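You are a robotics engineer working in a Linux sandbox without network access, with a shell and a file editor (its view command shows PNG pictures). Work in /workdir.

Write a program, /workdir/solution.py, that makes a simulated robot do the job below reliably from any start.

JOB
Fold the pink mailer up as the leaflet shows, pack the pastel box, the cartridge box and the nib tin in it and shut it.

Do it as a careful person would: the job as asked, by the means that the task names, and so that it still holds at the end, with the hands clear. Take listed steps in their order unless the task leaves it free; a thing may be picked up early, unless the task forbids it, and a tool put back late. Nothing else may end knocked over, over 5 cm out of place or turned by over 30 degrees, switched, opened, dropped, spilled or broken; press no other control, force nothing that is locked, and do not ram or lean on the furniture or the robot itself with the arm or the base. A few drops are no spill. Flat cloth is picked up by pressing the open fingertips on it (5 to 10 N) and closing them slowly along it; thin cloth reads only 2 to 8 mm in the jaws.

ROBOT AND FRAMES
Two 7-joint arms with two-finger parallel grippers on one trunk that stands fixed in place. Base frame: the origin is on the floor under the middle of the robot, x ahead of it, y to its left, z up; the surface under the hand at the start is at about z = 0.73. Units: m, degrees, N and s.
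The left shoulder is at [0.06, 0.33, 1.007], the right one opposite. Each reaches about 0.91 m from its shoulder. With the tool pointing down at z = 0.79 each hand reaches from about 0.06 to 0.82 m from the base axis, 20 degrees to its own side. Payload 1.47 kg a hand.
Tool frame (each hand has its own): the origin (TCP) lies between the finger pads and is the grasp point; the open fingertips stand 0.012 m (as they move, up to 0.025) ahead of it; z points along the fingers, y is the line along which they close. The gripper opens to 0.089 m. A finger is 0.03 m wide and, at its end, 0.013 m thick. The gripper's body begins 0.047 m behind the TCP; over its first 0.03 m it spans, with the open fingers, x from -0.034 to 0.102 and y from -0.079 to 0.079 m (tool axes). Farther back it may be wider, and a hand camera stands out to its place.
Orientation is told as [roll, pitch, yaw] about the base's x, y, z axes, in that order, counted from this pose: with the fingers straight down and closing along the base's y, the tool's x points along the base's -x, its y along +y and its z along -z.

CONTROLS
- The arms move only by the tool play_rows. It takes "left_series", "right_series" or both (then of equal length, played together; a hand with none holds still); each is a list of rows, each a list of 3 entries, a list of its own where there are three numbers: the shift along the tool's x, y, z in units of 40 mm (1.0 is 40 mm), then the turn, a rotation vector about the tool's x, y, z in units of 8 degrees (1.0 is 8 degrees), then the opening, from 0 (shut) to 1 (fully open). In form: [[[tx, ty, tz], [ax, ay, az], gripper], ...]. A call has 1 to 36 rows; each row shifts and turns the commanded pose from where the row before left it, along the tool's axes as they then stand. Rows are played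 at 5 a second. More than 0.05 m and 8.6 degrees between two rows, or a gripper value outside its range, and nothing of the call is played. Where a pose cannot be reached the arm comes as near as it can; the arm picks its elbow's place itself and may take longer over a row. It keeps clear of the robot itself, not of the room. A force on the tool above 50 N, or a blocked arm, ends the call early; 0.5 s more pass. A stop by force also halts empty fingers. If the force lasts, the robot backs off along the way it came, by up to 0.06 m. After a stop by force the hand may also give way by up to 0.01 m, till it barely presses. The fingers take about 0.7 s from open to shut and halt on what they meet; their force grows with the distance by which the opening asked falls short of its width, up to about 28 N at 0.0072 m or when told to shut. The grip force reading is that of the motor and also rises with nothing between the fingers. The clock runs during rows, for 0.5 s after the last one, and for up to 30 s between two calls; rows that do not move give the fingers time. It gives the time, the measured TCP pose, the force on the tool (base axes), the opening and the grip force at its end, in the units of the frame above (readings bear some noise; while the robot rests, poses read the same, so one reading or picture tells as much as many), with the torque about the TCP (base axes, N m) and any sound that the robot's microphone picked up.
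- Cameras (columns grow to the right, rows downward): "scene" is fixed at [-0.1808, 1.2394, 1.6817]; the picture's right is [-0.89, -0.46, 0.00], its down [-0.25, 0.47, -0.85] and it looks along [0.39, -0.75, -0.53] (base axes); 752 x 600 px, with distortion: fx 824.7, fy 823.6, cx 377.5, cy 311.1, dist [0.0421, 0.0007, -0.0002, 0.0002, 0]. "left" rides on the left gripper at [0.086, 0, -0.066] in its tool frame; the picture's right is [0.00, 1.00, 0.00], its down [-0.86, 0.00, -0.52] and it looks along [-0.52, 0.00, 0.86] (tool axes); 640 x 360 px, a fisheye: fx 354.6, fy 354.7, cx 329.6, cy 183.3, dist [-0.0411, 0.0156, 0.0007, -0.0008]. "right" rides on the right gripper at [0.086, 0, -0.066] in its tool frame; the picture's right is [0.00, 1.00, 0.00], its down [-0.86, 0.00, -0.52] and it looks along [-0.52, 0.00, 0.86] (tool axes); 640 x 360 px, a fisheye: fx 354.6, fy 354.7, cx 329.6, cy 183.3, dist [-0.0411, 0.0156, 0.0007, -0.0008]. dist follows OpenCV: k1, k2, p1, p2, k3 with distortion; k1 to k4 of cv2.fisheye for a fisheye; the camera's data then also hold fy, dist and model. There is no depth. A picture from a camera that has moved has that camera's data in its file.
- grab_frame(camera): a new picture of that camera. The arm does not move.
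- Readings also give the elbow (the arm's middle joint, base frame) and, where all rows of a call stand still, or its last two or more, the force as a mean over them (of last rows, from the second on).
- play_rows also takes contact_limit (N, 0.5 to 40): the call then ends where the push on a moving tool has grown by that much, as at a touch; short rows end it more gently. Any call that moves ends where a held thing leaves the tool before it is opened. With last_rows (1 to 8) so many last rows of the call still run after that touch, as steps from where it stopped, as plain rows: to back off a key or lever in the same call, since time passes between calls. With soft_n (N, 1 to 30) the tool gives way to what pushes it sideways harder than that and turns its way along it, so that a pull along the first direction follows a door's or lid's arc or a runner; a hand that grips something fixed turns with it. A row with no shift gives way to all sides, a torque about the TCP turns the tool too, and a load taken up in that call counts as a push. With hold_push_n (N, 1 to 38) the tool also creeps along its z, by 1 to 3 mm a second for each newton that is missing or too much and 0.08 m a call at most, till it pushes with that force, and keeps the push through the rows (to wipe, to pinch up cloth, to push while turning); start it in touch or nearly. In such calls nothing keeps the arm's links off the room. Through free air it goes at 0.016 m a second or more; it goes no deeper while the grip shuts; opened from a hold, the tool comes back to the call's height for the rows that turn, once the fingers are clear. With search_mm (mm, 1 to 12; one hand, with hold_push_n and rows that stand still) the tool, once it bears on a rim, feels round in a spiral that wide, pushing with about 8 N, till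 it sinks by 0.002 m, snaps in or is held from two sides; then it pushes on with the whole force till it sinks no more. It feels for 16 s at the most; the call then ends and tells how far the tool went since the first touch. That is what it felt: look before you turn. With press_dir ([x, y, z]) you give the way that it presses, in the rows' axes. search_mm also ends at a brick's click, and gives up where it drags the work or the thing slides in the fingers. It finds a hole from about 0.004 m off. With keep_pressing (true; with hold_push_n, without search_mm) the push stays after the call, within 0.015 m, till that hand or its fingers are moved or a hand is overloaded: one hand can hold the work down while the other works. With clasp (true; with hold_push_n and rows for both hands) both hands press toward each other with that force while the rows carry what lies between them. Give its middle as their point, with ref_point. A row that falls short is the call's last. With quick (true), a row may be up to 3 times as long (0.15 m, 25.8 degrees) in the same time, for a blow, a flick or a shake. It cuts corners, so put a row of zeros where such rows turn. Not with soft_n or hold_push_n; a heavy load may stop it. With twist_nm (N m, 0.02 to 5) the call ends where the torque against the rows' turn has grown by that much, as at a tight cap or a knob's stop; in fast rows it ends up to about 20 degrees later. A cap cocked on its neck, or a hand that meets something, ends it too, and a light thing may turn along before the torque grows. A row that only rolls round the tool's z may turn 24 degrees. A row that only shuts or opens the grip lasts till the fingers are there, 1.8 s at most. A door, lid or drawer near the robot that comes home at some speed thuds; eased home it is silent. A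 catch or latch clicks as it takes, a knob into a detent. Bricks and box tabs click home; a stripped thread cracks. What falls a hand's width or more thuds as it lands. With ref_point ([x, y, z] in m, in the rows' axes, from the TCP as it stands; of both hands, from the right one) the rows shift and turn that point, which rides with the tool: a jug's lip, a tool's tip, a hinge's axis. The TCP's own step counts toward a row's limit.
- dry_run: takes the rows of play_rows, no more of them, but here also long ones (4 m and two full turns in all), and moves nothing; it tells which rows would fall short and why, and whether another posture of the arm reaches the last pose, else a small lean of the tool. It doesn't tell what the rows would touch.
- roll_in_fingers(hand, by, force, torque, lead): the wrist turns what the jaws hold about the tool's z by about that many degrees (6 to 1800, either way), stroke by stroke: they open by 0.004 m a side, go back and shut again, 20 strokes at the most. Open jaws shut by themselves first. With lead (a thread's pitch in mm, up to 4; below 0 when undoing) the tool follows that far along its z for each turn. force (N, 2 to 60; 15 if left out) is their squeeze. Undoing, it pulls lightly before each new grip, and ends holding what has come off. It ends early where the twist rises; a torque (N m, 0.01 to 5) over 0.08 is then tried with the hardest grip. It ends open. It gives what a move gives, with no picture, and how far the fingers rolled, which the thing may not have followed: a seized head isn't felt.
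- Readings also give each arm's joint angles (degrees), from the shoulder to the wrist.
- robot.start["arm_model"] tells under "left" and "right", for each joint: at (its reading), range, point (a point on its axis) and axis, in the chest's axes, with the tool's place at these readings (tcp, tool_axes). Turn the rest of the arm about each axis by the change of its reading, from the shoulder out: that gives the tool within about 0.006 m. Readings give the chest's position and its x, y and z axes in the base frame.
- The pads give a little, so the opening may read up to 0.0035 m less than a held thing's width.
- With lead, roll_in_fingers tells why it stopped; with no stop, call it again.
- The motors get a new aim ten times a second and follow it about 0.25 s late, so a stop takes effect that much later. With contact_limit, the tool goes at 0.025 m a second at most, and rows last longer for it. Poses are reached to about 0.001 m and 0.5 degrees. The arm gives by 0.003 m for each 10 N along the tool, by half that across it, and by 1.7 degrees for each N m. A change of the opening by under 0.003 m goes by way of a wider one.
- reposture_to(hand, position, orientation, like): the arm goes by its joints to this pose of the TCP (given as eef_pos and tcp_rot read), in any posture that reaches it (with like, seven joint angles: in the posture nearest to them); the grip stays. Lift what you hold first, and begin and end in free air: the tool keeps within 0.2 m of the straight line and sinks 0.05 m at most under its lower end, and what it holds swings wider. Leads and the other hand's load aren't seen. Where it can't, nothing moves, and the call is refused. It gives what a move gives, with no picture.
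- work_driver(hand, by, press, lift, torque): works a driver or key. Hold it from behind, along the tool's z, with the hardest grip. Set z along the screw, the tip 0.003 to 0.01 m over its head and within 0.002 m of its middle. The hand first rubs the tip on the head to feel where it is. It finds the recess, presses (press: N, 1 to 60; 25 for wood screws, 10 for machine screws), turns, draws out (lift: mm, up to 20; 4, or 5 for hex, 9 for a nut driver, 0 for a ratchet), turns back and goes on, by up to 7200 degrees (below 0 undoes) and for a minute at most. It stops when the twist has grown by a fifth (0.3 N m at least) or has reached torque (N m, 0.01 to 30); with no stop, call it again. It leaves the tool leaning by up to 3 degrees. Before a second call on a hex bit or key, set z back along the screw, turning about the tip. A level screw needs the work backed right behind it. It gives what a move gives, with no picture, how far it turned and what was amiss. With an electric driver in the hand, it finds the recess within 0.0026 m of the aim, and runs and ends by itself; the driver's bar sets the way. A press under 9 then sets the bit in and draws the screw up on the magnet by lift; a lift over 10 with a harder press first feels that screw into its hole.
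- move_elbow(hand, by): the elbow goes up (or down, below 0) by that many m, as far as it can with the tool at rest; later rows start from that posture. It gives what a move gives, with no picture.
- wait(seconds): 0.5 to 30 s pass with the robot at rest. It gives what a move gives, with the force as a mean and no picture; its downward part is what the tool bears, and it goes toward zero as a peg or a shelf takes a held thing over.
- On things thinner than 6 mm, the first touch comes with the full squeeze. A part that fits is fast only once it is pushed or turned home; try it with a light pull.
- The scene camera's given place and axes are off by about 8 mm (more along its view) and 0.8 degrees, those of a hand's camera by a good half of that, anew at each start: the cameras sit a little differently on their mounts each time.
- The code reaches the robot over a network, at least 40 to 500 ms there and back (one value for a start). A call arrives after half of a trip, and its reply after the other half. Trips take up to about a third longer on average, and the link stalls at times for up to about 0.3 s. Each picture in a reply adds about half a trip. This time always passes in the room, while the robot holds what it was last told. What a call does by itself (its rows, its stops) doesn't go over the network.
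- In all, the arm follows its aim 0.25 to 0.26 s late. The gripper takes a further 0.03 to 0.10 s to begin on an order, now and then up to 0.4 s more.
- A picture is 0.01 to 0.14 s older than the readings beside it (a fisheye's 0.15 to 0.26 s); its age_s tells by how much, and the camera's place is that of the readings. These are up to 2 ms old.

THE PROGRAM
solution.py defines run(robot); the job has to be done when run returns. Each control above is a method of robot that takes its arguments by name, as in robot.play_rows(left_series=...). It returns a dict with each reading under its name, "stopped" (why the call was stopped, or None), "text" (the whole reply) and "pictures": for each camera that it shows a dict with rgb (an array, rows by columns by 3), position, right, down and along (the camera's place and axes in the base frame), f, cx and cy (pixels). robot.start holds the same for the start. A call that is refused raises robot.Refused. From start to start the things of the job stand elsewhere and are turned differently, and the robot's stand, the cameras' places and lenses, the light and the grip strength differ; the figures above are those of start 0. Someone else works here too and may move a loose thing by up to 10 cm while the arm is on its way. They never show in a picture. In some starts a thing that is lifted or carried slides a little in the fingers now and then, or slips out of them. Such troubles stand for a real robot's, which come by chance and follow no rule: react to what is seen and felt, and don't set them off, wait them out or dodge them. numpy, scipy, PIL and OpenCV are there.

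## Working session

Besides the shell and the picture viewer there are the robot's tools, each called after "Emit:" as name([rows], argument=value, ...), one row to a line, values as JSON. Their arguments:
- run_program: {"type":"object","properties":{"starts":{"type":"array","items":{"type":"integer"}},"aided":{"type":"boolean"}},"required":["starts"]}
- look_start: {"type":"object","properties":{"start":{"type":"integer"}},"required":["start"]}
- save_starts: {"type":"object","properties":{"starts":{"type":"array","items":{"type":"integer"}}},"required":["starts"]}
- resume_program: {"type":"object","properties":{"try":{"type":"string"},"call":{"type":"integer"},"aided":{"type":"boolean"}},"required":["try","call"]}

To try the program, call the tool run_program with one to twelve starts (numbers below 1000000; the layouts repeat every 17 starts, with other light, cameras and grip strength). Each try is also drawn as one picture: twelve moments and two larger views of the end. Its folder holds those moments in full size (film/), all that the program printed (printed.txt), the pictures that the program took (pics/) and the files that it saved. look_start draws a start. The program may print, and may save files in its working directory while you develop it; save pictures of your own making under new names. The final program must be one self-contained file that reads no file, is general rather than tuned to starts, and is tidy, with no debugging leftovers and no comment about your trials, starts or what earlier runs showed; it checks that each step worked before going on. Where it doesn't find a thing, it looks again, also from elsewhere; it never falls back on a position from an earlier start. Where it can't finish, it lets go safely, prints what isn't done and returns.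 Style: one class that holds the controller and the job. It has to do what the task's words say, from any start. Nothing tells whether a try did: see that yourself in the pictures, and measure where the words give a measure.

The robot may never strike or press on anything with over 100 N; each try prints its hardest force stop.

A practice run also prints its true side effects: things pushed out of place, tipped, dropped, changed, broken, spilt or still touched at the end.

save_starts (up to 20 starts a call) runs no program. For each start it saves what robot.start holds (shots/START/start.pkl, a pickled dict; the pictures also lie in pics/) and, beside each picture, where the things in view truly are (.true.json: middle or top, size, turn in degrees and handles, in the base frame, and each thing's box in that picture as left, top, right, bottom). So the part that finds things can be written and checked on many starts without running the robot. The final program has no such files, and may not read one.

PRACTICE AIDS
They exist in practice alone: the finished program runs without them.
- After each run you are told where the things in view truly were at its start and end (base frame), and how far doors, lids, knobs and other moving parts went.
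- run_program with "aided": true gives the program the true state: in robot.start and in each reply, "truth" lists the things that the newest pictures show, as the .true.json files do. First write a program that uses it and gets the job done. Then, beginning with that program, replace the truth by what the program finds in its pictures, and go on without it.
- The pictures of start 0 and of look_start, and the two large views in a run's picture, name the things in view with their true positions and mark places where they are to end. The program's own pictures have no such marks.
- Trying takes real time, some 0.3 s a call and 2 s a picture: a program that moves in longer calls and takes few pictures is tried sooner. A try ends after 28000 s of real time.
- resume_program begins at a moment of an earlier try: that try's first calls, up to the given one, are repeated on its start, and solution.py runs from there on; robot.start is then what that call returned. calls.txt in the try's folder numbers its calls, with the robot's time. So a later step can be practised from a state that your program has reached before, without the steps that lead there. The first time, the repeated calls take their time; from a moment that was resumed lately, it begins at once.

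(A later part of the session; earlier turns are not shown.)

Emit:
run_program(starts=[350,351,352,353,354,355,356,357,358,359,360,361])

```text
start 350: the program ran to its end; ended at 932 s after 360 calls; force stops 0; side effects: none; picture: runs/164_start350/film.png
truly, at the start (base frame, m): pink mailer middle [0.561, -0.242, 0.731], turned -81.0 degrees; pastel box middle [0.435, -0.066, 0.739], turned 110.0 degrees; pink mailer inside top [0.565, -0.241, 0.733], turned -81.0 degrees; cartridge box middle [0.487, 0.033, 0.738], turned 105.0 degrees; nib tin middle [0.597, 0.026, 0.738], turned 0.0 degrees; yellow art marker cap middle [0.478, 0.136, 0.74], turned 102.0 degrees; teal art marker cap middle [0.57, 0.139, 0.74], turned 82.0 degrees; orange art marker cap middle [0.586, 0.191, 0.74], turned 89.0 degrees; blue art marker cap middle [0.457, 0.186, 0.74], turned 102.0 degrees; purple art marker cap middle [0.58, 0.242, 0.74], turned 98.0 degrees; red art marker cap middle [0.467, 0.247, 0.74], turned 87.0 degrees; green art marker cap middle [0.579, 0.296, 0.74], turned 80.0 degrees; pink art marker cap middle [0.456, 0.292, 0.74], turned 103.0 degrees; pink mailer left inner wall middle [0.533, -0.068, 0.731], turned to -0.0 degrees (shut 90.0, open 0.0); pink mailer right front ear middle [0.504, -0.359, 0.731], turned to -0.0 degrees (shut 90.0, open 0.0); pink mailer left wall top middle [0.537, -0.097, 0.731], turned to -0.0 degrees (shut 90.0, open 0.0)
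truly, at the end (base frame, m): pink mailer middle [0.493, -0.132, 0.731], turned -93.0 degrees; pink mailer lid middle [0.493, -0.132, 0.784], turned to 91.4 degrees (shut 90.0, open 0.0); pink mailer right wall top middle [0.489, -0.217, 0.787], turned to 85.1 degrees (shut 90.0, open 0.0); pink mailer front wall middle [0.442, -0.13, 0.759], turned to 86.7 degrees (shut 90.0, open 0.0); pink mailer tuck flap middle [0.447, -0.13, 0.758], turned to 88.1 degrees (shut 90.0, open 0.0); pink mailer right lid wing middle [0.49, -0.208, 0.764], turned to 94.1 degrees (shut 90.0, open 0.0); pink mailer right front ear middle [0.459, -0.216, 0.759], turned to 89.4 degrees (shut 90.0, open 0.0); pink mailer right inner wall middle [0.489, -0.213, 0.76], turned to 94.1 degrees (shut 90.0, open 0.0); pink mailer right outer wall middle [0.488, -0.221, 0.759], turned to 89.5 degrees (shut 90.0, open 0.0); pink mailer left wall top middle [0.497, -0.047, 0.787], turned to 81.9 degrees (shut 90.0, open 0.0); pink mailer back wall middle [0.541, -0.135, 0.759], turned to 91.4 degrees (shut 90.0, open 0.0); pink mailer left lid wing middle [0.498, -0.057, 0.764], turned to 94.0 degrees (shut 90.0, open 0.0); pink mailer left inner wall middle [0.497, -0.051, 0.761], turned to 97.2 degrees (shut 90.0, open 0.0); pink mailer left front ear middle [0.468, -0.046, 0.759], turned to 89.5 degrees (shut 90.0, open 0.0); pink mailer left outer wall middle [0.498, -0.044, 0.759], turned to 89.5 degrees (shut 90.0, open 0.0); yellow art marker cap middle [0.478, 0.136, 0.74], turned 102.0 degrees
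truly, parts that move: pink mailer left inner wall turns from 90 (shut) to 0 (open) degrees: -0 at the start, -0 to 122.8 on the way, 97.2 at the end; pink mailer right front ear turns from 90 (shut) to 0 (open) degrees: -0 at the start, -32.6 to 172 on the way, 89.4 at the end; pink mailer left wall top turns from 90 (shut) to 0 (open) degrees: -0 at the start, -0.3 to 86.1 on the way, 81.9 at the end; pink mailer front wall turns from 90 (shut) to 0 (open) degrees: 0 at the start, -0.1 to 147.8 on the way, 86.7 at the end; pink mailer right outer wall turns from 90 (shut) to 0 (open) degrees: -0 at the start, -0 to 90.5 on the way, 89.5 at the end; pink mailer right wall top turns from 90 (shut) to 0 (open) degrees: -0 at the start, -0 to 88.7 on the way, 85.1 at the end; pink mailer right inner wall turns from 90 (shut) to 0 (open) degrees: -0 at the start, -0 to 122.7 on the way, 94.1 at the end; pink mailer left front ear turns from 90 (shut) to 0 (open) degrees: -0 at the start, -32.6 to 170.3 on the way, 89.5 at the end
The mailer is folded, packed and shut.

start 351: the program ran to its end; ended at 946 s after 368 calls; force stops 0; side effects: none; picture: runs/164_start351/film.png
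truly, at the start (base frame, m): pink mailer middle [0.565, -0.285, 0.731], turned -150.0 degrees; pastel box middle [0.51, 0.045, 0.739], turned -164.0 degrees; pink mailer inside top [0.567, -0.288, 0.733], turned -150.0 degrees; cartridge box middle [0.517, -0.088, 0.738], turned -128.0 degrees; nib tin middle [0.68, 0.137, 0.738], turned 74.0 degrees; yellow art marker cap middle [0.478, 0.186, 0.74], turned 102.0 degrees; teal art marker cap middle [0.57, 0.189, 0.74], turned 82.0 degrees; blue art marker cap middle [0.457, 0.236, 0.74], turned 102.0 degrees; pink mailer right front ear middle [0.435, -0.274, 0.731], turned to -0.0 degrees (shut 90.0, open 0.0); pink mailer right outer wall middle [0.465, -0.343, 0.731], turned to -0.0 degrees (shut 90.0, open 0.0); pink mailer right wall top middle [0.438, -0.359, 0.731], turned to -0.0 degrees (shut 90.0, open 0.0); orange art marker cap middle [0.586, 0.241, 0.74], turned 89.0 degrees; pink mailer right inner wall middle [0.412, -0.374, 0.731], turned to -0.0 degrees (shut 90.0, open 0.0); pink mailer front wall middle [0.526, -0.219, 0.731], turned to 0.0 degrees (shut 90.0, open 0.0); red art marker cap middle [0.467, 0.297, 0.74], turned 87.0 degrees; purple art marker cap middle [0.58, 0.292, 0.74], turned 98.0 degrees
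truly, at the end (base frame, m): pink mailer middle [0.473, -0.069, 0.731], turned -87.0 degrees; pastel box middle [0.472, -0.073, 0.742], turned -178.0 degrees; pink mailer inside top [0.477, -0.069, 0.733], turned -87.0 degrees; cartridge box middle [0.467, -0.118, 0.741], turned -178.0 degrees; nib tin middle [0.461, -0.028, 0.741], turned 2.0 degrees; pink mailer lid middle [0.474, -0.069, 0.784], turned to 91.4 degrees (shut 90.0, open 0.0); pink mailer left wall top middle [0.47, 0.016, 0.787], turned to 81.5 degrees (shut 90.0, open 0.0); pink mailer front wall middle [0.424, -0.071, 0.759], turned to 89.1 degrees (shut 90.0, open 0.0); pink mailer tuck flap middle [0.427, -0.071, 0.758], turned to 88.1 degrees (shut 90.0, open 0.0); pink mailer left lid wing middle [0.471, 0.007, 0.764], turned to 93.7 degrees (shut 90.0, open 0.0); pink mailer left inner wall middle [0.47, 0.012, 0.761], turned to 97.7 degrees (shut 90.0, open 0.0); pink mailer left front ear middle [0.441, 0.015, 0.758], turned to 89.4 degrees (shut 90.0, open 0.0); pink mailer left outer wall middle [0.469, 0.02, 0.759], turned to 89.5 degrees (shut 90.0, open 0.0); pink mailer right wall top middle [0.477, -0.154, 0.787], turned to 82.7 degrees (shut 90.0, open 0.0); pink mailer back wall middle [0.522, -0.067, 0.759], turned to 91.4 degrees (shut 90.0, open 0.0); pink mailer right lid wing middle [0.478, -0.144, 0.764], turned to 94.1 degrees (shut 90.0, open 0.0)
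truly, parts that move: pink mailer right front ear turns from 90 (shut) to 0 (open) degrees: -0 at the start, -27.9 to 172 on the way, 89.4 at the end; pink mailer right outer wall turns from 90 (shut) to 0 (open) degrees: -0 at the start, -0 to 90.5 on the way, 89.5 at the end; pink mailer right wall top turns from 90 (shut) to 0 (open) degrees: -0 at the start, -0 to 86.4 on the way, 82.7 at the end; pink mailer right inner wall turns from 90 (shut) to 0 (open) degrees: -0 at the start, -0 to 124.6 on the way, 96.4 at the end; pink mailer front wall turns from 90 (shut) to 0 (open) degrees: 0 at the start, -0.1 to 146.6 on the way, 89.1 at the end; pink mailer right back ear turns from 90 (shut) to 0 (open) degrees: 0 at the start, -36.7 to 146.9 on the way, 89.4 at the end; pink mailer right lid wing turns from 90 (shut) to 0 (open) degrees: 0 at the start, 0 to 172 on the way, 94.1 at the end; pink mailer left front ear turns from 90 (shut) to 0 (open) degrees: -0 at the start, -27.9 to 171.1 on the way, 89.4 at the end
The mailer is folded, packed and shut.

start 352: the program ran to its end; ended at 861 s after 359 calls; force stops 0; side effects: none; picture: runs/164_start352/film.png
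truly, at the start (base frame, m): pink mailer middle [0.452, -0.256, 0.731], turned -102.0 degrees; pastel box middle [0.571, 0.018, 0.739], turned -85.0 degrees; pink mailer inside top [0.456, -0.257, 0.733], turned -102.0 degrees; cartridge box middle [0.664, -0.066, 0.738], turned 124.0 degrees; nib tin middle [0.645, 0.115, 0.738], turned -45.0 degrees; yellow art marker cap middle [0.428, 0.136, 0.74], turned 102.0 degrees; teal art marker cap middle [0.52, 0.139, 0.74], turned 82.0 degrees; blue art marker cap middle [0.407, 0.186, 0.74], turned 102.0 degrees; pink mailer back wall middle [0.527, -0.272, 0.731], turned to -0.0 degrees (shut 90.0, open 0.0); pink mailer front wall middle [0.377, -0.24, 0.731], turned to 0.0 degrees (shut 90.0, open 0.0); orange art marker cap middle [0.536, 0.191, 0.74], turned 89.0 degrees; pink mailer left inner wall middle [0.489, -0.083, 0.731], turned to -0.0 degrees (shut 90.0, open 0.0); pink mailer right outer wall middle [0.427, -0.369, 0.731], turned to -0.0 degrees (shut 90.0, open 0.0); pink mailer left outer wall middle [0.476, -0.143, 0.731], turned to -0.0 degrees (shut 90.0, open 0.0); pink mailer right back ear middle [0.503, -0.375, 0.731], turned to 0.0 degrees (shut 90.0, open 0.0); pink mailer right front ear middle [0.356, -0.344, 0.731], turned to -0.0 degrees (shut 90.0, open 0.0)
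truly, at the end (base frame, m): pink mailer middle [0.489, -0.135, 0.731], turned -91.0 degrees; pink mailer lid middle [0.489, -0.135, 0.784], turned to 91.4 degrees (shut 90.0, open 0.0); pink mailer right wall top middle [0.487, -0.22, 0.787], turned to 79.8 degrees (shut 90.0, open 0.0); pink mailer front wall middle [0.439, -0.134, 0.759], turned to 89.1 degrees (shut 90.0, open 0.0); pink mailer tuck flap middle [0.442, -0.134, 0.758], turned to 88.1 degrees (shut 90.0, open 0.0); pink mailer right lid wing middle [0.488, -0.21, 0.764], turned to 93.5 degrees (shut 90.0, open 0.0); pink mailer right inner wall middle [0.487, -0.216, 0.761], turned to 99.3 degrees (shut 90.0, open 0.0); pink mailer right outer wall middle [0.487, -0.223, 0.759], turned to 89.6 degrees (shut 90.0, open 0.0); pink mailer left wall top middle [0.49, -0.049, 0.787], turned to 80.4 degrees (shut 90.0, open 0.0); pink mailer back wall middle [0.537, -0.136, 0.759], turned to 91.4 degrees (shut 90.0, open 0.0); pink mailer left lid wing middle [0.491, -0.059, 0.764], turned to 93.5 degrees (shut 90.0, open 0.0); pink mailer left inner wall middle [0.49, -0.053, 0.761], turned to 98.7 degrees (shut 90.0, open 0.0); pink mailer left outer wall middle [0.49, -0.046, 0.759], turned to 89.6 degrees (shut 90.0, open 0.0); yellow art marker cap middle [0.428, 0.136, 0.74], turned 102.0 degrees; teal art marker cap middle [0.52, 0.139, 0.74], turned 82.0 degrees; blue art marker cap middle [0.407, 0.186, 0.74], turned 102.0 degrees
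truly, parts that move: pink mailer back wall turns from 90 (shut) to 0 (open) degrees: -0 at the start, -0 to 92.8 on the way, 91.4 at the end; pink mailer front wall turns from 90 (shut) to 0 (open) degrees: 0 at the start, -0.1 to 148.3 on the way, 89.1 at the end; pink mailer left inner wall turns from 90 (shut) to 0 (open) degrees: -0 at the start, -0 to 124.4 on the way, 98.7 at the end; pink mailer right outer wall turns from 90 (shut) to 0 (open) degrees: -0 at the start, -0 to 90.5 on the way, 89.6 at the end; pink mailer left outer wall turns from 90 (shut) to 0 (open) degrees: -0 at the start, -12.6 to 90.5 on the way, 89.6 at the end; pink mailer right back ear turns from 90 (shut) to 0 (open) degrees: 0 at the start, -38.9 to 145.7 on the way, 89.4 at the end; pink mailer right front ear turns from 90 (shut) to 0 (open) degrees: -0 at the start, -34.6 to 172 on the way, 89.4 at the end; pink mailer left back ear turns from 90 (shut) to 0 (open) degrees: 0 at the start, -37.3 to 145.4 on the way, 89.4 at the end
The mailer is folded, packed and shut.

start 353: the program ran to its end; ended at 1005 s after 355 calls; force stops 0; side effects: none; picture: runs/164_start353/film.png
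truly, at the start (base frame, m): pink mailer middle [0.56, -0.286, 0.731], turned -166.0 degrees; pastel box middle [0.414, -0.02, 0.739], turned -45.0 degrees; pink mailer inside top [0.561, -0.289, 0.733], turned -166.0 degrees; cartridge box middle [0.725, 0.021, 0.738], turned -134.0 degrees; nib tin middle [0.526, 0.037, 0.738], turned -84.0 degrees; yellow art marker cap middle [0.428, 0.186, 0.74], turned 102.0 degrees; teal art marker cap middle [0.52, 0.189, 0.74], turned 82.0 degrees; blue art marker cap middle [0.407, 0.236, 0.74], turned 102.0 degrees; pink mailer right back ear middle [0.475, -0.384, 0.731], turned to 0.0 degrees (shut 90.0, open 0.0); pink mailer right outer wall middle [0.448, -0.313, 0.731], turned to -0.0 degrees (shut 90.0, open 0.0); pink mailer right wall top middle [0.418, -0.321, 0.731], turned to -0.0 degrees (shut 90.0, open 0.0); pink mailer right inner wall middle [0.389, -0.328, 0.731], turned to -0.0 degrees (shut 90.0, open 0.0); orange art marker cap middle [0.536, 0.241, 0.74], turned 89.0 degrees; pink mailer right lid wing middle [0.503, -0.456, 0.731], turned to 0.0 degrees (shut 90.0, open 0.0); pink mailer right front ear middle [0.439, -0.238, 0.731], turned to -0.0 degrees (shut 90.0, open 0.0); pink mailer back wall middle [0.579, -0.36, 0.731], turned to -0.0 degrees (shut 90.0, open 0.0)
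truly, at the end (base frame, m): pink mailer middle [0.491, -0.082, 0.731], turned -92.0 degrees; pastel box middle [0.479, 0.004, 0.797], turned -1.0 degrees; pink mailer inside top [0.495, -0.082, 0.733], turned -92.0 degrees; cartridge box middle [0.499, -0.058, 0.741], turned 179.0 degrees; nib tin middle [0.617, 0.188, 0.738], turned 90.0 degrees; pink mailer right lid wing middle [0.532, -0.159, 0.836], turned to 94.5 degrees (shut 90.0, open 0.0); pink mailer right wall top middle [0.488, -0.168, 0.787], turned to 86.0 degrees (shut 90.0, open 0.0); pink mailer right outer wall middle [0.488, -0.171, 0.759], turned to 89.4 degrees (shut 90.0, open 0.0); pink mailer right inner wall middle [0.489, -0.164, 0.76], turned to 93.3 degrees (shut 90.0, open 0.0); pink mailer right front ear middle [0.457, -0.166, 0.76], turned to 89.3 degrees (shut 90.0, open 0.0); pink mailer right back ear middle [0.52, -0.168, 0.76], turned to 89.3 degrees (shut 90.0, open 0.0); pink mailer tuck flap middle [0.542, -0.084, 0.896], turned to 56.5 degrees (shut 90.0, open 0.0); pink mailer lid middle [0.553, -0.084, 0.833], turned to -1.4 degrees (shut 90.0, open 0.0); pink mailer front wall middle [0.439, -0.081, 0.759], turned to 83.2 degrees (shut 90.0, open 0.0); pink mailer back wall middle [0.543, -0.084, 0.759], turned to 83.1 degrees (shut 90.0, open 0.0); pink mailer left lid wing middle [0.536, -0.005, 0.836], turned to 86.0 degrees (shut 90.0, open 0.0)
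truly, parts that move: pink mailer right back ear turns from 90 (shut) to 0 (open) degrees: 0 at the start, -39.2 to 145.3 on the way, 89.3 at the end; pink mailer right outer wall turns from 90 (shut) to 0 (open) degrees: -0 at the start, -0 to 90.5 on the way, 89.4 at the end; pink mailer right wall top turns from 90 (shut) to 0 (open) degrees: -0 at the start, -0 to 88.6 on the way, 86 at the end; pink mailer right inner wall turns from 90 (shut) to 0 (open) degrees: -0 at the start, -0 to 122.1 on the way, 93.3 at the end; pink mailer right lid wing turns from 90 (shut) to 0 (open) degrees: 0 at the start, 0 to 172 on the way, 94.5 at the end; pink mailer right front ear turns from 90 (shut) to 0 (open) degrees: -0 at the start, -34.9 to 171.3 on the way, 89.3 at the end; pink mailer back wall turns from 90 (shut) to 0 (open) degrees: -0 at the start, -0.1 to 92.8 on the way, 83.1 at the end; pink mailer lid turns from 90 (shut) to 0 (open) degrees: -0 at the start, -5 to 3 on the way, -1.4 at the end
Stopped: the pastel box could not be packed. Not done: packing, shutting the lid.

start 354: the program ran to its end; ended at 830 s after 351 calls; force stops 1, the hardest at 50 N; side effects: none; picture: runs/164_start354/film.png
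truly, at the start (base frame, m): pink mailer middle [0.468, -0.264, 0.731], turned -63.0 degrees; pastel box middle [0.477, 0.057, 0.739], turned -98.0 degrees; pink mailer inside top [0.471, -0.262, 0.733], turned -63.0 degrees; cartridge box middle [0.57, -0.007, 0.738], turned 43.0 degrees; nib tin middle [0.672, -0.023, 0.738], turned -162.0 degrees; pink mailer front wall middle [0.4, -0.298, 0.731], turned to 0.0 degrees (shut 90.0, open 0.0); pink mailer right front ear middle [0.449, -0.392, 0.731], turned to -0.0 degrees (shut 90.0, open 0.0); pink mailer right outer wall middle [0.52, -0.367, 0.731], turned to -0.0 degrees (shut 90.0, open 0.0); pink mailer left front ear middle [0.353, -0.203, 0.731], turned to -0.0 degrees (shut 90.0, open 0.0); pink mailer back wall middle [0.536, -0.229, 0.731], turned to -0.0 degrees (shut 90.0, open 0.0); yellow art marker cap middle [0.428, 0.186, 0.74], turned 102.0 degrees; pink mailer right wall top middle [0.534, -0.395, 0.731], turned to -0.0 degrees (shut 90.0, open 0.0); pink mailer left outer wall middle [0.415, -0.16, 0.731], turned to -0.0 degrees (shut 90.0, open 0.0); teal art marker cap middle [0.52, 0.189, 0.74], turned 82.0 degrees; pink mailer right back ear middle [0.583, -0.324, 0.731], turned to 0.0 degrees (shut 90.0, open 0.0); pink mailer right inner wall middle [0.548, -0.421, 0.731], turned to -0.0 degrees (shut 90.0, open 0.0)
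truly, at the end (base frame, m): pink mailer middle [0.494, -0.077, 0.731], turned -93.0 degrees; pastel box middle [0.491, -0.082, 0.742], turned 177.0 degrees; pink mailer inside top [0.498, -0.078, 0.733], turned -93.0 degrees; cartridge box middle [0.482, -0.127, 0.741], turned -4.0 degrees; nib tin middle [0.484, -0.034, 0.741], turned 176.0 degrees; pink mailer lid middle [0.495, -0.078, 0.784], turned to 91.4 degrees (shut 90.0, open 0.0); pink mailer left wall top middle [0.499, 0.008, 0.787], turned to 80.1 degrees (shut 90.0, open 0.0); pink mailer front wall middle [0.445, -0.075, 0.759], turned to 88.7 degrees (shut 90.0, open 0.0); pink mailer tuck flap middle [0.448, -0.075, 0.758], turned to 88.1 degrees (shut 90.0, open 0.0); pink mailer left lid wing middle [0.499, -0.002, 0.764], turned to 93.3 degrees (shut 90.0, open 0.0); pink mailer left front ear middle [0.47, 0.009, 0.758], turned to 89.4 degrees (shut 90.0, open 0.0); pink mailer left inner wall middle [0.498, 0.004, 0.761], turned to 99.0 degrees (shut 90.0, open 0.0); pink mailer left outer wall middle [0.499, 0.011, 0.759], turned to 89.6 degrees (shut 90.0, open 0.0); pink mailer right wall top middle [0.49, -0.163, 0.787], turned to 82.4 degrees (shut 90.0, open 0.0); pink mailer back wall middle [0.543, -0.08, 0.759], turned to 91.4 degrees (shut 90.0, open 0.0); pink mailer right lid wing middle [0.492, -0.153, 0.764], turned to 93.5 degrees (shut 90.0, open 0.0)
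truly, parts that move: pink mailer front wall turns from 90 (shut) to 0 (open) degrees: 0 at the start, -0.1 to 149.6 on the way, 88.7 at the end; pink mailer right front ear turns from 90 (shut) to 0 (open) degrees: -0 at the start, -40.3 to 172 on the way, 89.4 at the end; pink mailer right outer wall turns from 90 (shut) to 0 (open) degrees: -0 at the start, -0 to 90.5 on the way, 89.5 at the end; pink mailer left front ear turns from 90 (shut) to 0 (open) degrees: -0 at the start, -40.3 to 172 on the way, 89.4 at the end; pink mailer back wall turns from 90 (shut) to 0 (open) degrees: -0 at the start, -0 to 92.8 on the way, 91.4 at the end; pink mailer right wall top turns from 90 (shut) to 0 (open) degrees: -0 at the start, -0 to 84.8 on the way, 82.4 at the end; pink mailer left outer wall turns from 90 (shut) to 0 (open) degrees: -0 at the start, -13.8 to 90.5 on the way, 89.6 at the end; pink mailer right back ear turns from 90 (shut) to 0 (open) degrees: 0 at the start, -39.2 to 145.9 on the way, 89.4 at the end
The mailer is folded, packed and shut.

start 355: the program ran to its end; ended at 949 s after 372 calls; force stops 0; side effects: none; picture: runs/164_start355/film.png
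truly, at the start (base frame, m): pink mailer middle [0.474, -0.134, 0.731], turned -18.0 degrees; pastel box middle [0.407, 0.253, 0.739], turned 125.0 degrees; pink mailer inside top [0.475, -0.13, 0.733], turned -18.0 degrees; cartridge box middle [0.408, 0.164, 0.738], turned -15.0 degrees; nib tin middle [0.527, 0.145, 0.738], turned -148.0 degrees; pink mailer front wall middle [0.451, -0.206, 0.731], turned to 0.0 degrees (shut 90.0, open 0.0); pink mailer left outer wall middle [0.364, -0.098, 0.731], turned to -0.0 degrees (shut 90.0, open 0.0); pink mailer left front ear middle [0.35, -0.173, 0.731], turned to -0.0 degrees (shut 90.0, open 0.0); pink mailer back wall middle [0.497, -0.061, 0.731], turned to -0.0 degrees (shut 90.0, open 0.0); pink mailer left wall top middle [0.334, -0.089, 0.731], turned to -0.0 degrees (shut 90.0, open 0.0); pink mailer left back ear middle [0.396, -0.03, 0.731], turned to 0.0 degrees (shut 90.0, open 0.0); pink mailer right front ear middle [0.552, -0.238, 0.731], turned to -0.0 degrees (shut 90.0, open 0.0); pink mailer right outer wall middle [0.584, -0.169, 0.731], turned to -0.0 degrees (shut 90.0, open 0.0); yellow art marker cap middle [0.428, 0.336, 0.74], turned 102.0 degrees; pink mailer left inner wall middle [0.306, -0.08, 0.731], turned to -0.0 degrees (shut 90.0, open 0.0); pink mailer left lid wing middle [0.428, 0.04, 0.731], turned to 0.0 degrees (shut 90.0, open 0.0)
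truly, at the end (base frame, m): pink mailer middle [0.495, -0.024, 0.731], turned -89.0 degrees; pastel box middle [0.491, -0.027, 0.742], turned -180.0 degrees; pink mailer inside top [0.499, -0.024, 0.733], turned -89.0 degrees; cartridge box middle [0.485, -0.072, 0.741], turned 0.0 degrees; nib tin middle [0.481, 0.02, 0.741], turned -180.0 degrees; pink mailer lid middle [0.495, -0.024, 0.784], turned to 91.4 degrees (shut 90.0, open 0.0); pink mailer left wall top middle [0.494, 0.061, 0.787], turned to 77.2 degrees (shut 90.0, open 0.0); pink mailer front wall middle [0.445, -0.025, 0.759], turned to 88.4 degrees (shut 90.0, open 0.0); pink mailer tuck flap middle [0.448, -0.024, 0.758], turned to 88.1 degrees (shut 90.0, open 0.0); pink mailer left lid wing middle [0.495, 0.052, 0.764], turned to 94.1 degrees (shut 90.0, open 0.0); pink mailer left front ear middle [0.465, 0.061, 0.758], turned to 89.4 degrees (shut 90.0, open 0.0); pink mailer left inner wall middle [0.494, 0.057, 0.761], turned to 101.9 degrees (shut 90.0, open 0.0); pink mailer left outer wall middle [0.494, 0.064, 0.759], turned to 89.6 degrees (shut 90.0, open 0.0); pink mailer right wall top middle [0.495, -0.109, 0.787], turned to 79.5 degrees (shut 90.0, open 0.0); pink mailer back wall middle [0.543, -0.024, 0.759], turned to 91.4 degrees (shut 90.0, open 0.0); pink mailer right lid wing middle [0.496, -0.1, 0.764], turned to 94.1 degrees (shut 90.0, open 0.0)
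truly, parts that move: pink mailer front wall turns from 90 (shut) to 0 (open) degrees: 0 at the start, -0.2 to 146.1 on the way, 88.4 at the end; pink mailer left outer wall turns from 90 (shut) to 0 (open) degrees: -0 at the start, -12.6 to 90.6 on the way, 89.6 at the end; pink mailer left front ear turns from 90 (shut) to 0 (open) degrees: -0 at the start, -27.8 to 172 on the way, 89.4 at the end; pink mailer back wall turns from 90 (shut) to 0 (open) degrees: -0 at the start, -0 to 92.8 on the way, 91.4 at the end; pink mailer left wall top turns from 90 (shut) to 0 (open) degrees: -0 at the start, -0.2 to 80.9 on the way, 77.2 at the end; pink mailer left back ear turns from 90 (shut) to 0 (open) degrees: 0 at the start, -37.7 to 142.9 on the way, 89.4 at the end; pink mailer right front ear turns from 90 (shut) to 0 (open) degrees: -0 at the start, -27.8 to 172 on the way, 89.4 at the end; pink mailer right outer wall turns from 90 (shut) to 0 (open) degrees: -0 at the start, -0 to 90.6 on the way, 89.6 at the end
The mailer is folded, packed and shut.

start 356: the program ran to its end; ended at 522 s after 238 calls; force stops 0; side effects: none; picture: runs/164_start356/film.png
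truly, at the start (base frame, m): pink mailer middle [0.554, -0.183, 0.733], turned 45.0 degrees; pastel box middle [0.329, 0.118, 0.739], turned 135.0 degrees; pink mailer inside top [0.551, -0.181, 0.734], turned 45.0 degrees; cartridge box middle [0.324, -0.17, 0.738], turned 38.0 degrees; nib tin middle [0.509, 0.168, 0.738], turned 154.0 degrees; teal art marker cap middle [0.42, 0.239, 0.74], turned 82.0 degrees; yellow art marker cap middle [0.328, 0.236, 0.74], turned 102.0 degrees; orange art marker cap middle [0.436, 0.291, 0.74], turned 89.0 degrees; pink mailer right lid wing middle [0.514, -0.008, 0.732], turned to 0.5 degrees (shut 90.0, open 0.0); pink mailer left back ear middle [0.426, -0.206, 0.732], turned to 0.4 degrees (shut 90.0, open 0.0); pink mailer tuck flap middle [0.396, -0.027, 0.732], turned to 0.3 degrees (shut 90.0, open 0.0); pink mailer left lid wing middle [0.378, -0.146, 0.732], turned to 0.6 degrees (shut 90.0, open 0.0); pink mailer left outer wall middle [0.473, -0.266, 0.733], turned to -0.2 degrees (shut 90.0, open 0.0); pink mailer left wall top middle [0.451, -0.288, 0.733], turned to -0.1 degrees (shut 90.0, open 0.0); pink mailer back wall middle [0.5, -0.13, 0.732], turned to 1.0 degrees (shut 90.0, open 0.0); pink mailer left inner wall middle [0.43, -0.309, 0.733], turned to 0.2 degrees (shut 90.0, open 0.0)
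truly, at the end (base frame, m): pink mailer middle [0.583, -0.349, 0.733], turned 46.0 degrees; pastel box middle [0.535, 0.35, 0.739], turned 90.0 degrees; pink mailer inside top [0.58, -0.346, 0.734], turned 46.0 degrees; cartridge box middle [0.64, 0.22, 0.738], turned -90.0 degrees; nib tin middle [0.539, 0.257, 0.738], turned 90.0 degrees; pink mailer right back ear middle [0.602, -0.22, 0.732], turned to 0.5 degrees (shut 90.0, open 0.0); pink mailer back wall middle [0.527, -0.296, 0.731], turned to 1.0 degrees (shut 90.0, open 0.0); pink mailer right lid wing middle [0.54, -0.174, 0.732], turned to 1.1 degrees (shut 90.0, open 0.0); pink mailer right outer wall middle [0.663, -0.265, 0.733], turned to -0.0 degrees (shut 90.0, open 0.0); pink mailer lid middle [0.473, -0.244, 0.731], turned to 0.1 degrees (shut 90.0, open 0.0); pink mailer right wall top middle [0.684, -0.243, 0.733], turned to 0.3 degrees (shut 90.0, open 0.0); pink mailer right inner wall middle [0.705, -0.221, 0.733], turned to 0.6 degrees (shut 90.0, open 0.0); mailer leaflet middle [0.836, -0.223, 0.863], turned -94.0 degrees; pink mailer tuck flap middle [0.422, -0.195, 0.731], turned to 0.1 degrees (shut 90.0, open 0.0); pink mailer right front ear middle [0.71, -0.324, 0.733], turned to -2.4 degrees (shut 90.0, open 0.0); pink mailer front wall middle [0.638, -0.402, 0.734], turned to -0.3 degrees (shut 90.0, open 0.0)
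truly, parts that move: pink mailer right lid wing turns from 90 (shut) to 0 (open) degrees: 0.5 at the start, 0.5 to 1.3 on the way, 1.1 at the end; pink mailer left back ear turns from 90 (shut) to 0 (open) degrees: 0.4 at the start, 0.4 to 0.7 on the way, 0.4 at the end; pink mailer tuck flap turns from 90 (shut) to 0 (open) degrees: 0.3 at the start, 0.1 to 0.8 on the way, 0.1 at the end; pink mailer left lid wing turns from 90 (shut) to 0 (open) degrees: 0.6 at the start, 0.3 to 0.9 on the way, 0.7 at the end; pink mailer left outer wall turns from 90 (shut) to 0 (open) degrees: -0.2 at the start, -0.3 to 0.1 on the way, 0 at the end; pink mailer left wall top turns from 90 (shut) to 0 (open) degrees: -0.1 at the start, -0.1 to 0.1 on the way, 0.1 at the end; pink mailer back wall turns from 90 (shut) to 0 (open) degrees: 1 at the start, 0.6 to 1.2 on the way, 1 at the end; pink mailer left inner wall turns from 90 (shut) to 0 (open) degrees: 0.2 at the start, 0.1 to 0.2 on the way, 0.1 at the end
Stopped: the blank is caught under the leaflet. Not done: laying the blank out, the front wall, the back wall, the right ears, the left ears, the left wall, the right wall, the tuck flap and wings, packing, shutting the lid.

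start 357: the program ran to its end; ended at 878 s after 361 calls; force stops 0; side effects: none; picture: runs/164_start357/film.png
truly, at the start (base frame, m): pink mailer middle [0.336, -0.126, 0.731], turned -103.0 degrees; pastel box middle [0.499, 0.161, 0.739], turned -111.0 degrees; pink mailer inside top [0.34, -0.126, 0.733], turned -103.0 degrees; cartridge box middle [0.599, 0.105, 0.738], turned -114.0 degrees; nib tin middle [0.302, 0.188, 0.738], turned -58.0 degrees; teal art marker cap middle [0.42, 0.289, 0.74], turned 82.0 degrees; yellow art marker cap middle [0.328, 0.286, 0.74], turned 102.0 degrees; pink mailer right back ear middle [0.386, -0.246, 0.731], turned to 0.0 degrees (shut 90.0, open 0.0); pink mailer left inner wall middle [0.376, 0.047, 0.731], turned to -0.0 degrees (shut 90.0, open 0.0); orange art marker cap middle [0.436, 0.341, 0.74], turned 89.0 degrees; pink mailer back wall middle [0.411, -0.143, 0.731], turned to -0.0 degrees (shut 90.0, open 0.0); pink mailer right lid wing middle [0.463, -0.254, 0.731], turned to 0.0 degrees (shut 90.0, open 0.0); pink mailer lid middle [0.484, -0.159, 0.731], turned to -0.0 degrees (shut 90.0, open 0.0); pink mailer right outer wall middle [0.31, -0.239, 0.731], turned to -0.0 degrees (shut 90.0, open 0.0); pink mailer left wall top middle [0.369, 0.018, 0.731], turned to -0.0 degrees (shut 90.0, open 0.0); blue art marker cap middle [0.307, 0.336, 0.74], turned 102.0 degrees
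truly, at the end (base frame, m): pink mailer middle [0.495, -0.024, 0.731], turned -90.0 degrees; pastel box middle [0.492, -0.027, 0.742], turned 179.0 degrees; pink mailer inside top [0.499, -0.024, 0.733], turned -90.0 degrees; cartridge box middle [0.487, -0.073, 0.741], turned 179.0 degrees; nib tin middle [0.482, 0.018, 0.741], turned 0.0 degrees; pink mailer lid middle [0.496, -0.024, 0.784], turned to 91.4 degrees (shut 90.0, open 0.0); pink mailer left wall top middle [0.495, 0.061, 0.787], turned to 78.6 degrees (shut 90.0, open 0.0); pink mailer front wall middle [0.445, -0.025, 0.759], turned to 87.2 degrees (shut 90.0, open 0.0); pink mailer tuck flap middle [0.449, -0.025, 0.758], turned to 88.1 degrees (shut 90.0, open 0.0); pink mailer left lid wing middle [0.496, 0.051, 0.764], turned to 93.6 degrees (shut 90.0, open 0.0); pink mailer left front ear middle [0.466, 0.061, 0.759], turned to 89.4 degrees (shut 90.0, open 0.0); pink mailer left inner wall middle [0.495, 0.057, 0.761], turned to 100.5 degrees (shut 90.0, open 0.0); pink mailer left outer wall middle [0.495, 0.064, 0.759], turned to 89.6 degrees (shut 90.0, open 0.0); pink mailer right wall top middle [0.496, -0.11, 0.787], turned to 81.7 degrees (shut 90.0, open 0.0); pink mailer back wall middle [0.544, -0.024, 0.759], turned to 91.4 degrees (shut 90.0, open 0.0); pink mailer right lid wing middle [0.497, -0.1, 0.764], turned to 93.6 degrees (shut 90.0, open 0.0)
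truly, parts that move: pink mailer right back ear turns from 90 (shut) to 0 (open) degrees: 0 at the start, -37.9 to 146.3 on the way, 89.4 at the end; pink mailer left inner wall turns from 90 (shut) to 0 (open) degrees: -0 at the start, -0 to 123.8 on the way, 100.5 at the end; pink mailer back wall turns from 90 (shut) to 0 (open) degrees: -0 at the start, -0.1 to 92.9 on the way, 91.4 at the end; pink mailer right lid wing turns from 90 (shut) to 0 (open) degrees: 0 at the start, 0 to 172 on the way, 93.6 at the end; pink mailer lid turns from 90 (shut) to 0 (open) degrees: -0 at the start, -5.2 to 91.4 on the way, 91.4 at the end; pink mailer right outer wall turns from 90 (shut) to 0 (open) degrees: -0 at the start, -0 to 90.6 on the way, 89.5 at the end; pink mailer left wall top turns from 90 (shut) to 0 (open) degrees: -0 at the start, -0.3 to 82 on the way, 78.6 at the end; pink mailer left front ear turns from 90 (shut) to 0 (open) degrees: -0 at the start, -40.1 to 172 on the way, 89.4 at the end
The mailer is folded, packed and shut.

start 358: the program ran to its end; ended at 937 s after 387 calls; force stops 0; side effects: none; picture: runs/164_start358/film.png
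truly, at the start (base frame, m): pink mailer middle [0.638, -0.341, 0.731], turned -170.0 degrees; pastel box middle [0.448, 0.005, 0.739], turned 169.0 degrees; pink mailer inside top [0.639, -0.345, 0.733], turned -170.0 degrees; cartridge box middle [0.75, -0.038, 0.738], turned -73.0 degrees; nib tin middle [0.592, -0.019, 0.738], turned -21.0 degrees; pink mailer right back ear middle [0.546, -0.434, 0.731], turned to 0.0 degrees (shut 90.0, open 0.0); teal art marker cap middle [0.57, 0.139, 0.74], turned 82.0 degrees; pink mailer right wall top middle [0.493, -0.367, 0.731], turned to -0.0 degrees (shut 90.0, open 0.0); pink mailer right outer wall middle [0.524, -0.361, 0.731], turned to -0.0 degrees (shut 90.0, open 0.0); pink mailer right inner wall middle [0.464, -0.372, 0.731], turned to -0.0 degrees (shut 90.0, open 0.0); yellow art marker cap middle [0.478, 0.136, 0.74], turned 102.0 degrees; orange art marker cap middle [0.586, 0.191, 0.74], turned 89.0 degrees; pink mailer right lid wing middle [0.569, -0.508, 0.731], turned to 0.0 degrees (shut 90.0, open 0.0); pink mailer right front ear middle [0.52, -0.286, 0.731], turned to -0.0 degrees (shut 90.0, open 0.0); blue art marker cap middle [0.457, 0.186, 0.74], turned 102.0 degrees; pink mailer back wall middle [0.651, -0.417, 0.731], turned to -0.0 degrees (shut 90.0, open 0.0)
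truly, at the end (base frame, m): pink mailer middle [0.487, -0.135, 0.731], turned -84.0 degrees; pink mailer lid middle [0.487, -0.135, 0.784], turned to 91.4 degrees (shut 90.0, open 0.0); pink mailer right wall top middle [0.496, -0.219, 0.787], turned to 77.4 degrees (shut 90.0, open 0.0); pink mailer front wall middle [0.437, -0.14, 0.759], turned to 87.5 degrees (shut 90.0, open 0.0); pink mailer tuck flap middle [0.441, -0.14, 0.758], turned to 88.1 degrees (shut 90.0, open 0.0); pink mailer right lid wing middle [0.496, -0.21, 0.764], turned to 93.6 degrees (shut 90.0, open 0.0); pink mailer right front ear middle [0.467, -0.222, 0.758], turned to 89.4 degrees (shut 90.0, open 0.0); pink mailer right inner wall middle [0.496, -0.216, 0.761], turned to 101.7 degrees (shut 90.0, open 0.0); pink mailer right outer wall middle [0.496, -0.223, 0.759], turned to 89.6 degrees (shut 90.0, open 0.0); pink mailer left wall top middle [0.478, -0.05, 0.787], turned to 82.1 degrees (shut 90.0, open 0.0); pink mailer back wall middle [0.535, -0.13, 0.759], turned to 91.4 degrees (shut 90.0, open 0.0); pink mailer left lid wing middle [0.48, -0.059, 0.764], turned to 93.5 degrees (shut 90.0, open 0.0); pink mailer left inner wall middle [0.479, -0.054, 0.761], turned to 97.0 degrees (shut 90.0, open 0.0); pink mailer left front ear middle [0.45, -0.053, 0.758], turned to 89.4 degrees (shut 90.0, open 0.0); pink mailer left outer wall middle [0.478, -0.047, 0.759], turned to 89.5 degrees (shut 90.0, open 0.0); yellow art marker cap middle [0.478, 0.136, 0.74], turned 102.0 degrees
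truly, parts that move: pink mailer right back ear turns from 90 (shut) to 0 (open) degrees: 0 at the start, -38.7 to 148.2 on the way, 89.4 at the end; pink mailer right wall top turns from 90 (shut) to 0 (open) degrees: -0 at the start, -0 to 80.6 on the way, 77.4 at the end; pink mailer right outer wall turns from 90 (shut) to 0 (open) degrees: -0 at the start, -0 to 90.6 on the way, 89.6 at the end; pink mailer right inner wall turns from 90 (shut) to 0 (open) degrees: -0 at the start, -0 to 124.9 on the way, 101.7 at the end; pink mailer right lid wing turns from 90 (shut) to 0 (open) degrees: 0 at the start, -0.6 to 172 on the way, 93.6 at the end; pink mailer right front ear turns from 90 (shut) to 0 (open) degrees: -0 at the start, -35.4 to 172 on the way, 89.4 at the end; pink mailer back wall turns from 90 (shut) to 0 (open) degrees: -0 at the start, -0.1 to 92.8 on the way, 91.4 at the end; pink mailer lid turns from 90 (shut) to 0 (open) degrees: -0 at the start, -5.8 to 91.4 on the way, 91.4 at the end
The mailer is folded, packed and shut.

start 359: the program ran to its end; ended at 628 s after 241 calls; force stops 0; side effects: none; picture: runs/164_start359/film.png
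truly, at the start (base frame, m): pink mailer middle [0.591, -0.082, 0.731], turned 137.0 degrees; pastel box middle [0.474, 0.207, 0.739], turned 110.0 degrees; pink mailer inside top [0.588, -0.085, 0.733], turned 137.0 degrees; cartridge box middle [0.796, 0.192, 0.738], turned 98.0 degrees; nib tin middle [0.591, 0.153, 0.738], turned 88.0 degrees; pink mailer right lid wing middle [0.416, -0.126, 0.731], turned to 0.0 degrees (shut 90.0, open 0.0); pink mailer right back ear middle [0.462, -0.064, 0.731], turned to 0.0 degrees (shut 90.0, open 0.0); pink mailer lid middle [0.487, -0.192, 0.731], turned to -0.0 degrees (shut 90.0, open 0.0); pink mailer back wall middle [0.538, -0.138, 0.731], turned to -0.0 degrees (shut 90.0, open 0.0); pink mailer tuck flap middle [0.438, -0.244, 0.731], turned to -0.0 degrees (shut 90.0, open 0.0); pink mailer right outer wall middle [0.506, -0.002, 0.731], turned to -0.0 degrees (shut 90.0, open 0.0); pink mailer right wall top middle [0.484, 0.019, 0.731], turned to -0.0 degrees (shut 90.0, open 0.0); pink mailer right inner wall middle [0.462, 0.039, 0.731], turned to -0.0 degrees (shut 90.0, open 0.0); yellow art marker cap middle [0.479, 0.285, 0.74], turned 102.0 degrees; pink mailer left lid wing middle [0.557, -0.259, 0.731], turned to 0.0 degrees (shut 90.0, open 0.0); pink mailer left back ear middle [0.616, -0.209, 0.731], turned to 0.0 degrees (shut 90.0, open 0.0)
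truly, at the end (base frame, m): pink mailer middle [0.483, -0.041, 0.731], turned -80.0 degrees; pastel box middle [0.686, 0.375, 0.739], turned -90.0 degrees; pink mailer inside top [0.487, -0.04, 0.733], turned -80.0 degrees; cartridge box middle [0.726, 0.212, 0.738], turned 89.0 degrees; nib tin middle [0.67, 0.286, 0.738], turned -90.0 degrees; pink mailer left wall top middle [0.469, 0.043, 0.787], turned to 75.4 degrees (shut 90.0, open 0.0); pink mailer left lid wing middle [0.522, 0.064, 0.833], turned to 0.3 degrees (shut 90.0, open 0.0); pink mailer left front ear middle [0.437, 0.037, 0.761], turned to 89.5 degrees (shut 90.0, open 0.0); pink mailer left inner wall middle [0.469, 0.039, 0.762], turned to 103.6 degrees (shut 90.0, open 0.0); pink mailer left outer wall middle [0.468, 0.046, 0.759], turned to 89.5 degrees (shut 90.0, open 0.0); pink mailer left back ear middle [0.501, 0.048, 0.761], turned to 89.3 degrees (shut 90.0, open 0.0); pink mailer tuck flap middle [0.527, -0.033, 0.902], turned to 20.0 degrees (shut 90.0, open 0.0); pink mailer lid middle [0.538, -0.031, 0.833], turned to 12.2 degrees (shut 90.0, open 0.0); pink mailer front wall middle [0.431, -0.05, 0.758], turned to 80.0 degrees (shut 90.0, open 0.0); pink mailer back wall middle [0.536, -0.032, 0.759], turned to 80.5 degrees (shut 90.0, open 0.0); pink mailer right front ear middle [0.466, -0.13, 0.761], turned to 90.9 degrees (shut 90.0, open 0.0)
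truly, parts that move: pink mailer right lid wing turns from 90 (shut) to 0 (open) degrees: 0 at the start, -0.1 to 0.4 on the way, 0.3 at the end; pink mailer right back ear turns from 90 (shut) to 0 (open) degrees: 0 at the start, -38.3 to 147.2 on the way, 86 at the end; pink mailer lid turns from 90 (shut) to 0 (open) degrees: -0 at the start, -0.1 to 12.2 on the way, 12.2 at the end; pink mailer back wall turns from 90 (shut) to 0 (open) degrees: -0 at the start, -0 to 92.8 on the way, 80.5 at the end; pink mailer tuck flap turns from 90 (shut) to 0 (open) degrees: -0 at the start, -0 to 20 on the way, 20 at the end; pink mailer right outer wall turns from 90 (shut) to 0 (open) degrees: -0 at the start, -0 to 3.3 on the way, 0.2 at the end; pink mailer right wall top turns from 90 (shut) to 0 (open) degrees: -0 at the start, -0 to 0.6 on the way, 0.5 at the end; pink mailer right inner wall turns from 90 (shut) to 0 (open) degrees: -0 at the start, -0 to 0.4 on the way, 0.3 at the end
Stopped: the mailer was lost from sight. Not done: the right wall, the tuck flap and wings, packing, shutting the lid.

start 360: the program ran to its end; ended at 1082 s after 437 calls; force stops 0; side effects: none; picture: runs/164_start360/film.png
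truly, at the start (base frame, m): pink mailer middle [0.592, -0.103, 0.732], turned 139.0 degrees; pastel box middle [0.47, 0.104, 0.739], turned -73.0 degrees; pink mailer inside top [0.59, -0.106, 0.734], turned 139.0 degrees; cartridge box middle [0.673, -0.003, 0.738], turned 89.0 degrees; nib tin middle [0.614, 0.153, 0.738], turned 45.0 degrees; pink mailer right lid wing middle [0.42, -0.155, 0.732], turned to 0.2 degrees (shut 90.0, open 0.0); pink mailer lid middle [0.493, -0.218, 0.732], turned to 0.1 degrees (shut 90.0, open 0.0); pink mailer tuck flap middle [0.446, -0.272, 0.732], turned to 0.1 degrees (shut 90.0, open 0.0); pink mailer right back ear middle [0.463, -0.091, 0.732], turned to 0.1 degrees (shut 90.0, open 0.0); yellow art marker cap middle [0.428, 0.186, 0.74], turned 102.0 degrees; pink mailer back wall middle [0.542, -0.161, 0.731], turned to 0.9 degrees (shut 90.0, open 0.0); blue art marker cap middle [0.407, 0.236, 0.74], turned 102.0 degrees; teal art marker cap middle [0.52, 0.189, 0.74], turned 82.0 degrees; red art marker cap middle [0.417, 0.297, 0.74], turned 87.0 degrees; orange art marker cap middle [0.536, 0.241, 0.74], turned 89.0 degrees; pink mailer left lid wing middle [0.566, -0.281, 0.732], turned to 0.3 degrees (shut 90.0, open 0.0)
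truly, at the end (base frame, m): pink mailer middle [0.494, -0.076, 0.731], turned -91.0 degrees; pastel box middle [0.494, -0.078, 0.742], turned 179.0 degrees; pink mailer inside top [0.498, -0.076, 0.733], turned -91.0 degrees; cartridge box middle [0.487, -0.123, 0.741], turned 179.0 degrees; nib tin middle [0.484, -0.032, 0.741], turned 178.0 degrees; pink mailer lid middle [0.494, -0.076, 0.784], turned to 91.5 degrees (shut 90.0, open 0.0); pink mailer left wall top middle [0.495, 0.009, 0.787], turned to 76.6 degrees (shut 90.0, open 0.0); pink mailer front wall middle [0.444, -0.075, 0.759], turned to 89.2 degrees (shut 90.0, open 0.0); pink mailer tuck flap middle [0.447, -0.075, 0.758], turned to 88.1 degrees (shut 90.0, open 0.0); pink mailer left lid wing middle [0.496, 0.0, 0.764], turned to 93.5 degrees (shut 90.0, open 0.0); pink mailer left front ear middle [0.467, 0.01, 0.758], turned to 89.4 degrees (shut 90.0, open 0.0); pink mailer left inner wall middle [0.495, 0.005, 0.761], turned to 102.5 degrees (shut 90.0, open 0.0); pink mailer left outer wall middle [0.495, 0.012, 0.759], turned to 89.6 degrees (shut 90.0, open 0.0); pink mailer right wall top middle [0.492, -0.161, 0.787], turned to 79.6 degrees (shut 90.0, open 0.0); pink mailer back wall middle [0.542, -0.077, 0.759], turned to 91.3 degrees (shut 90.0, open 0.0); pink mailer right lid wing middle [0.493, -0.152, 0.764], turned to 93.5 degrees (shut 90.0, open 0.0)
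truly, parts that move: pink mailer right lid wing turns from 90 (shut) to 0 (open) degrees: 0.2 at the start, 0 to 172 on the way, 93.5 at the end; pink mailer lid turns from 90 (shut) to 0 (open) degrees: 0.1 at the start, -4.1 to 91.5 on the way, 91.5 at the end; pink mailer tuck flap turns from 90 (shut) to 0 (open) degrees: 0.1 at the start, -1 to 119.5 on the way, 88.1 at the end; pink mailer right back ear turns from 90 (shut) to 0 (open) degrees: 0.1 at the start, -38.7 to 145.5 on the way, 89.4 at the end; pink mailer back wall turns from 90 (shut) to 0 (open) degrees: 0.9 at the start, -0.1 to 92.8 on the way, 91.3 at the end; pink mailer left lid wing turns from 90 (shut) to 0 (open) degrees: 0.3 at the start, 0.2 to 172 on the way, 93.5 at the end; pink mailer right outer wall turns from 90 (shut) to 0 (open) degrees: -0.1 at the start, -0.4 to 90.5 on the way, 89.6 at the end; pink mailer right wall top turns from 90 (shut) to 0 (open) degrees: 0.3 at the start, -0.3 to 82.8 on the way, 79.6 at the end
The mailer is folded, packed and shut.

start 361: the program ran to its end; ended at 766 s after 301 calls; force stops 17, the hardest at 63 N; side effects: none; picture: runs/164_start361/film.png
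truly, at the start (base frame, m): pink mailer middle [0.539, -0.137, 0.731], turned -76.0 degrees; pastel box middle [0.48, 0.156, 0.739], turned 63.0 degrees; pink mailer inside top [0.543, -0.136, 0.733], turned -76.0 degrees; cartridge box middle [0.624, 0.083, 0.738], turned -16.0 degrees; nib tin middle [0.734, 0.051, 0.738], turned -31.0 degrees; yellow art marker cap middle [0.478, 0.236, 0.74], turned 102.0 degrees; blue art marker cap middle [0.457, 0.286, 0.74], turned 102.0 degrees; pink mailer left inner wall middle [0.497, 0.034, 0.731], turned to -0.0 degrees (shut 90.0, open 0.0); teal art marker cap middle [0.57, 0.239, 0.74], turned 82.0 degrees; pink mailer left wall top middle [0.504, 0.005, 0.731], turned to -0.0 degrees (shut 90.0, open 0.0); red art marker cap middle [0.467, 0.347, 0.74], turned 87.0 degrees; pink mailer left outer wall middle [0.511, -0.025, 0.731], turned to -0.0 degrees (shut 90.0, open 0.0); orange art marker cap middle [0.586, 0.291, 0.74], turned 89.0 degrees; pink mailer front wall middle [0.465, -0.156, 0.731], turned to 0.0 degrees (shut 90.0, open 0.0); pink mailer right front ear middle [0.491, -0.258, 0.731], turned to -0.0 degrees (shut 90.0, open 0.0); pink mailer left front ear middle [0.441, -0.052, 0.731], turned to -0.0 degrees (shut 90.0, open 0.0)
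truly, at the end (base frame, m): pink mailer middle [0.488, -0.018, 0.731], turned -113.0 degrees; pastel box middle [0.687, 0.364, 0.739], turned 90.0 degrees; pink mailer inside top [0.492, -0.019, 0.733], turned -113.0 degrees; cartridge box middle [0.685, 0.278, 0.738], turned -90.0 degrees; nib tin middle [0.719, 0.185, 0.738], turned -90.0 degrees; pink mailer right lid wing middle [0.508, -0.132, 0.833], turned to -0.4 degrees (shut 90.0, open 0.0); pink mailer right front ear middle [0.422, -0.083, 0.762], turned to 87.1 degrees (shut 90.0, open 0.0); pink mailer right back ear middle [0.483, -0.11, 0.76], turned to 84.6 degrees (shut 90.0, open 0.0); pink mailer lid middle [0.546, -0.043, 0.833], turned to 0.1 degrees (shut 90.0, open 0.0); pink mailer tuck flap middle [0.555, -0.046, 0.903], turned to 1.2 degrees (shut 90.0, open 0.0); pink mailer right outer wall middle [0.442, -0.124, 0.732], turned to 0.4 degrees (shut 90.0, open 0.0); pink mailer front wall middle [0.437, 0.004, 0.758], turned to 76.6 degrees (shut 90.0, open 0.0); pink mailer back wall middle [0.537, -0.038, 0.759], turned to 81.8 degrees (shut 90.0, open 0.0); pink mailer right wall top middle [0.43, -0.152, 0.732], turned to 0.2 degrees (shut 90.0, open 0.0); pink mailer right inner wall middle [0.418, -0.18, 0.732], turned to 0.1 degrees (shut 90.0, open 0.0); pink mailer left inner wall middle [0.527, 0.074, 0.794], turned to 74.0 degrees (shut 90.0, open 0.0)
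truly, parts that move: pink mailer left inner wall turns from 90 (shut) to 0 (open) degrees: -0 at the start, -0 to 128.7 on the way, 74 at the end; pink mailer left wall top turns from 90 (shut) to 0 (open) degrees: -0 at the start, -0.3 to 76.7 on the way, 42.7 at the end; pink mailer left outer wall turns from 90 (shut) to 0 (open) degrees: -0 at the start, -11.1 to 91.5 on the way, 90.4 at the end; pink mailer front wall turns from 90 (shut) to 0 (open) degrees: 0 at the start, -0.1 to 147.4 on the way, 76.6 at the end; pink mailer right front ear turns from 90 (shut) to 0 (open) degrees: -0 at the start, -30.7 to 171.8 on the way, 87.1 at the end; pink mailer left front ear turns from 90 (shut) to 0 (open) degrees: -0 at the start, -30.7 to 171.3 on the way, 88.8 at the end; pink mailer right outer wall turns from 90 (shut) to 0 (open) degrees: -0 at the start, -0 to 2.9 on the way, 0.4 at the end; pink mailer right wall top turns from 90 (shut) to 0 (open) degrees: -0 at the start, -0 to 0.4 on the way, 0.2 at the end
Stopped: the left outer wall would not stay folded. Not done: the left wall, the right wall, the tuck flap and wings, packing, shutting the lid.
```

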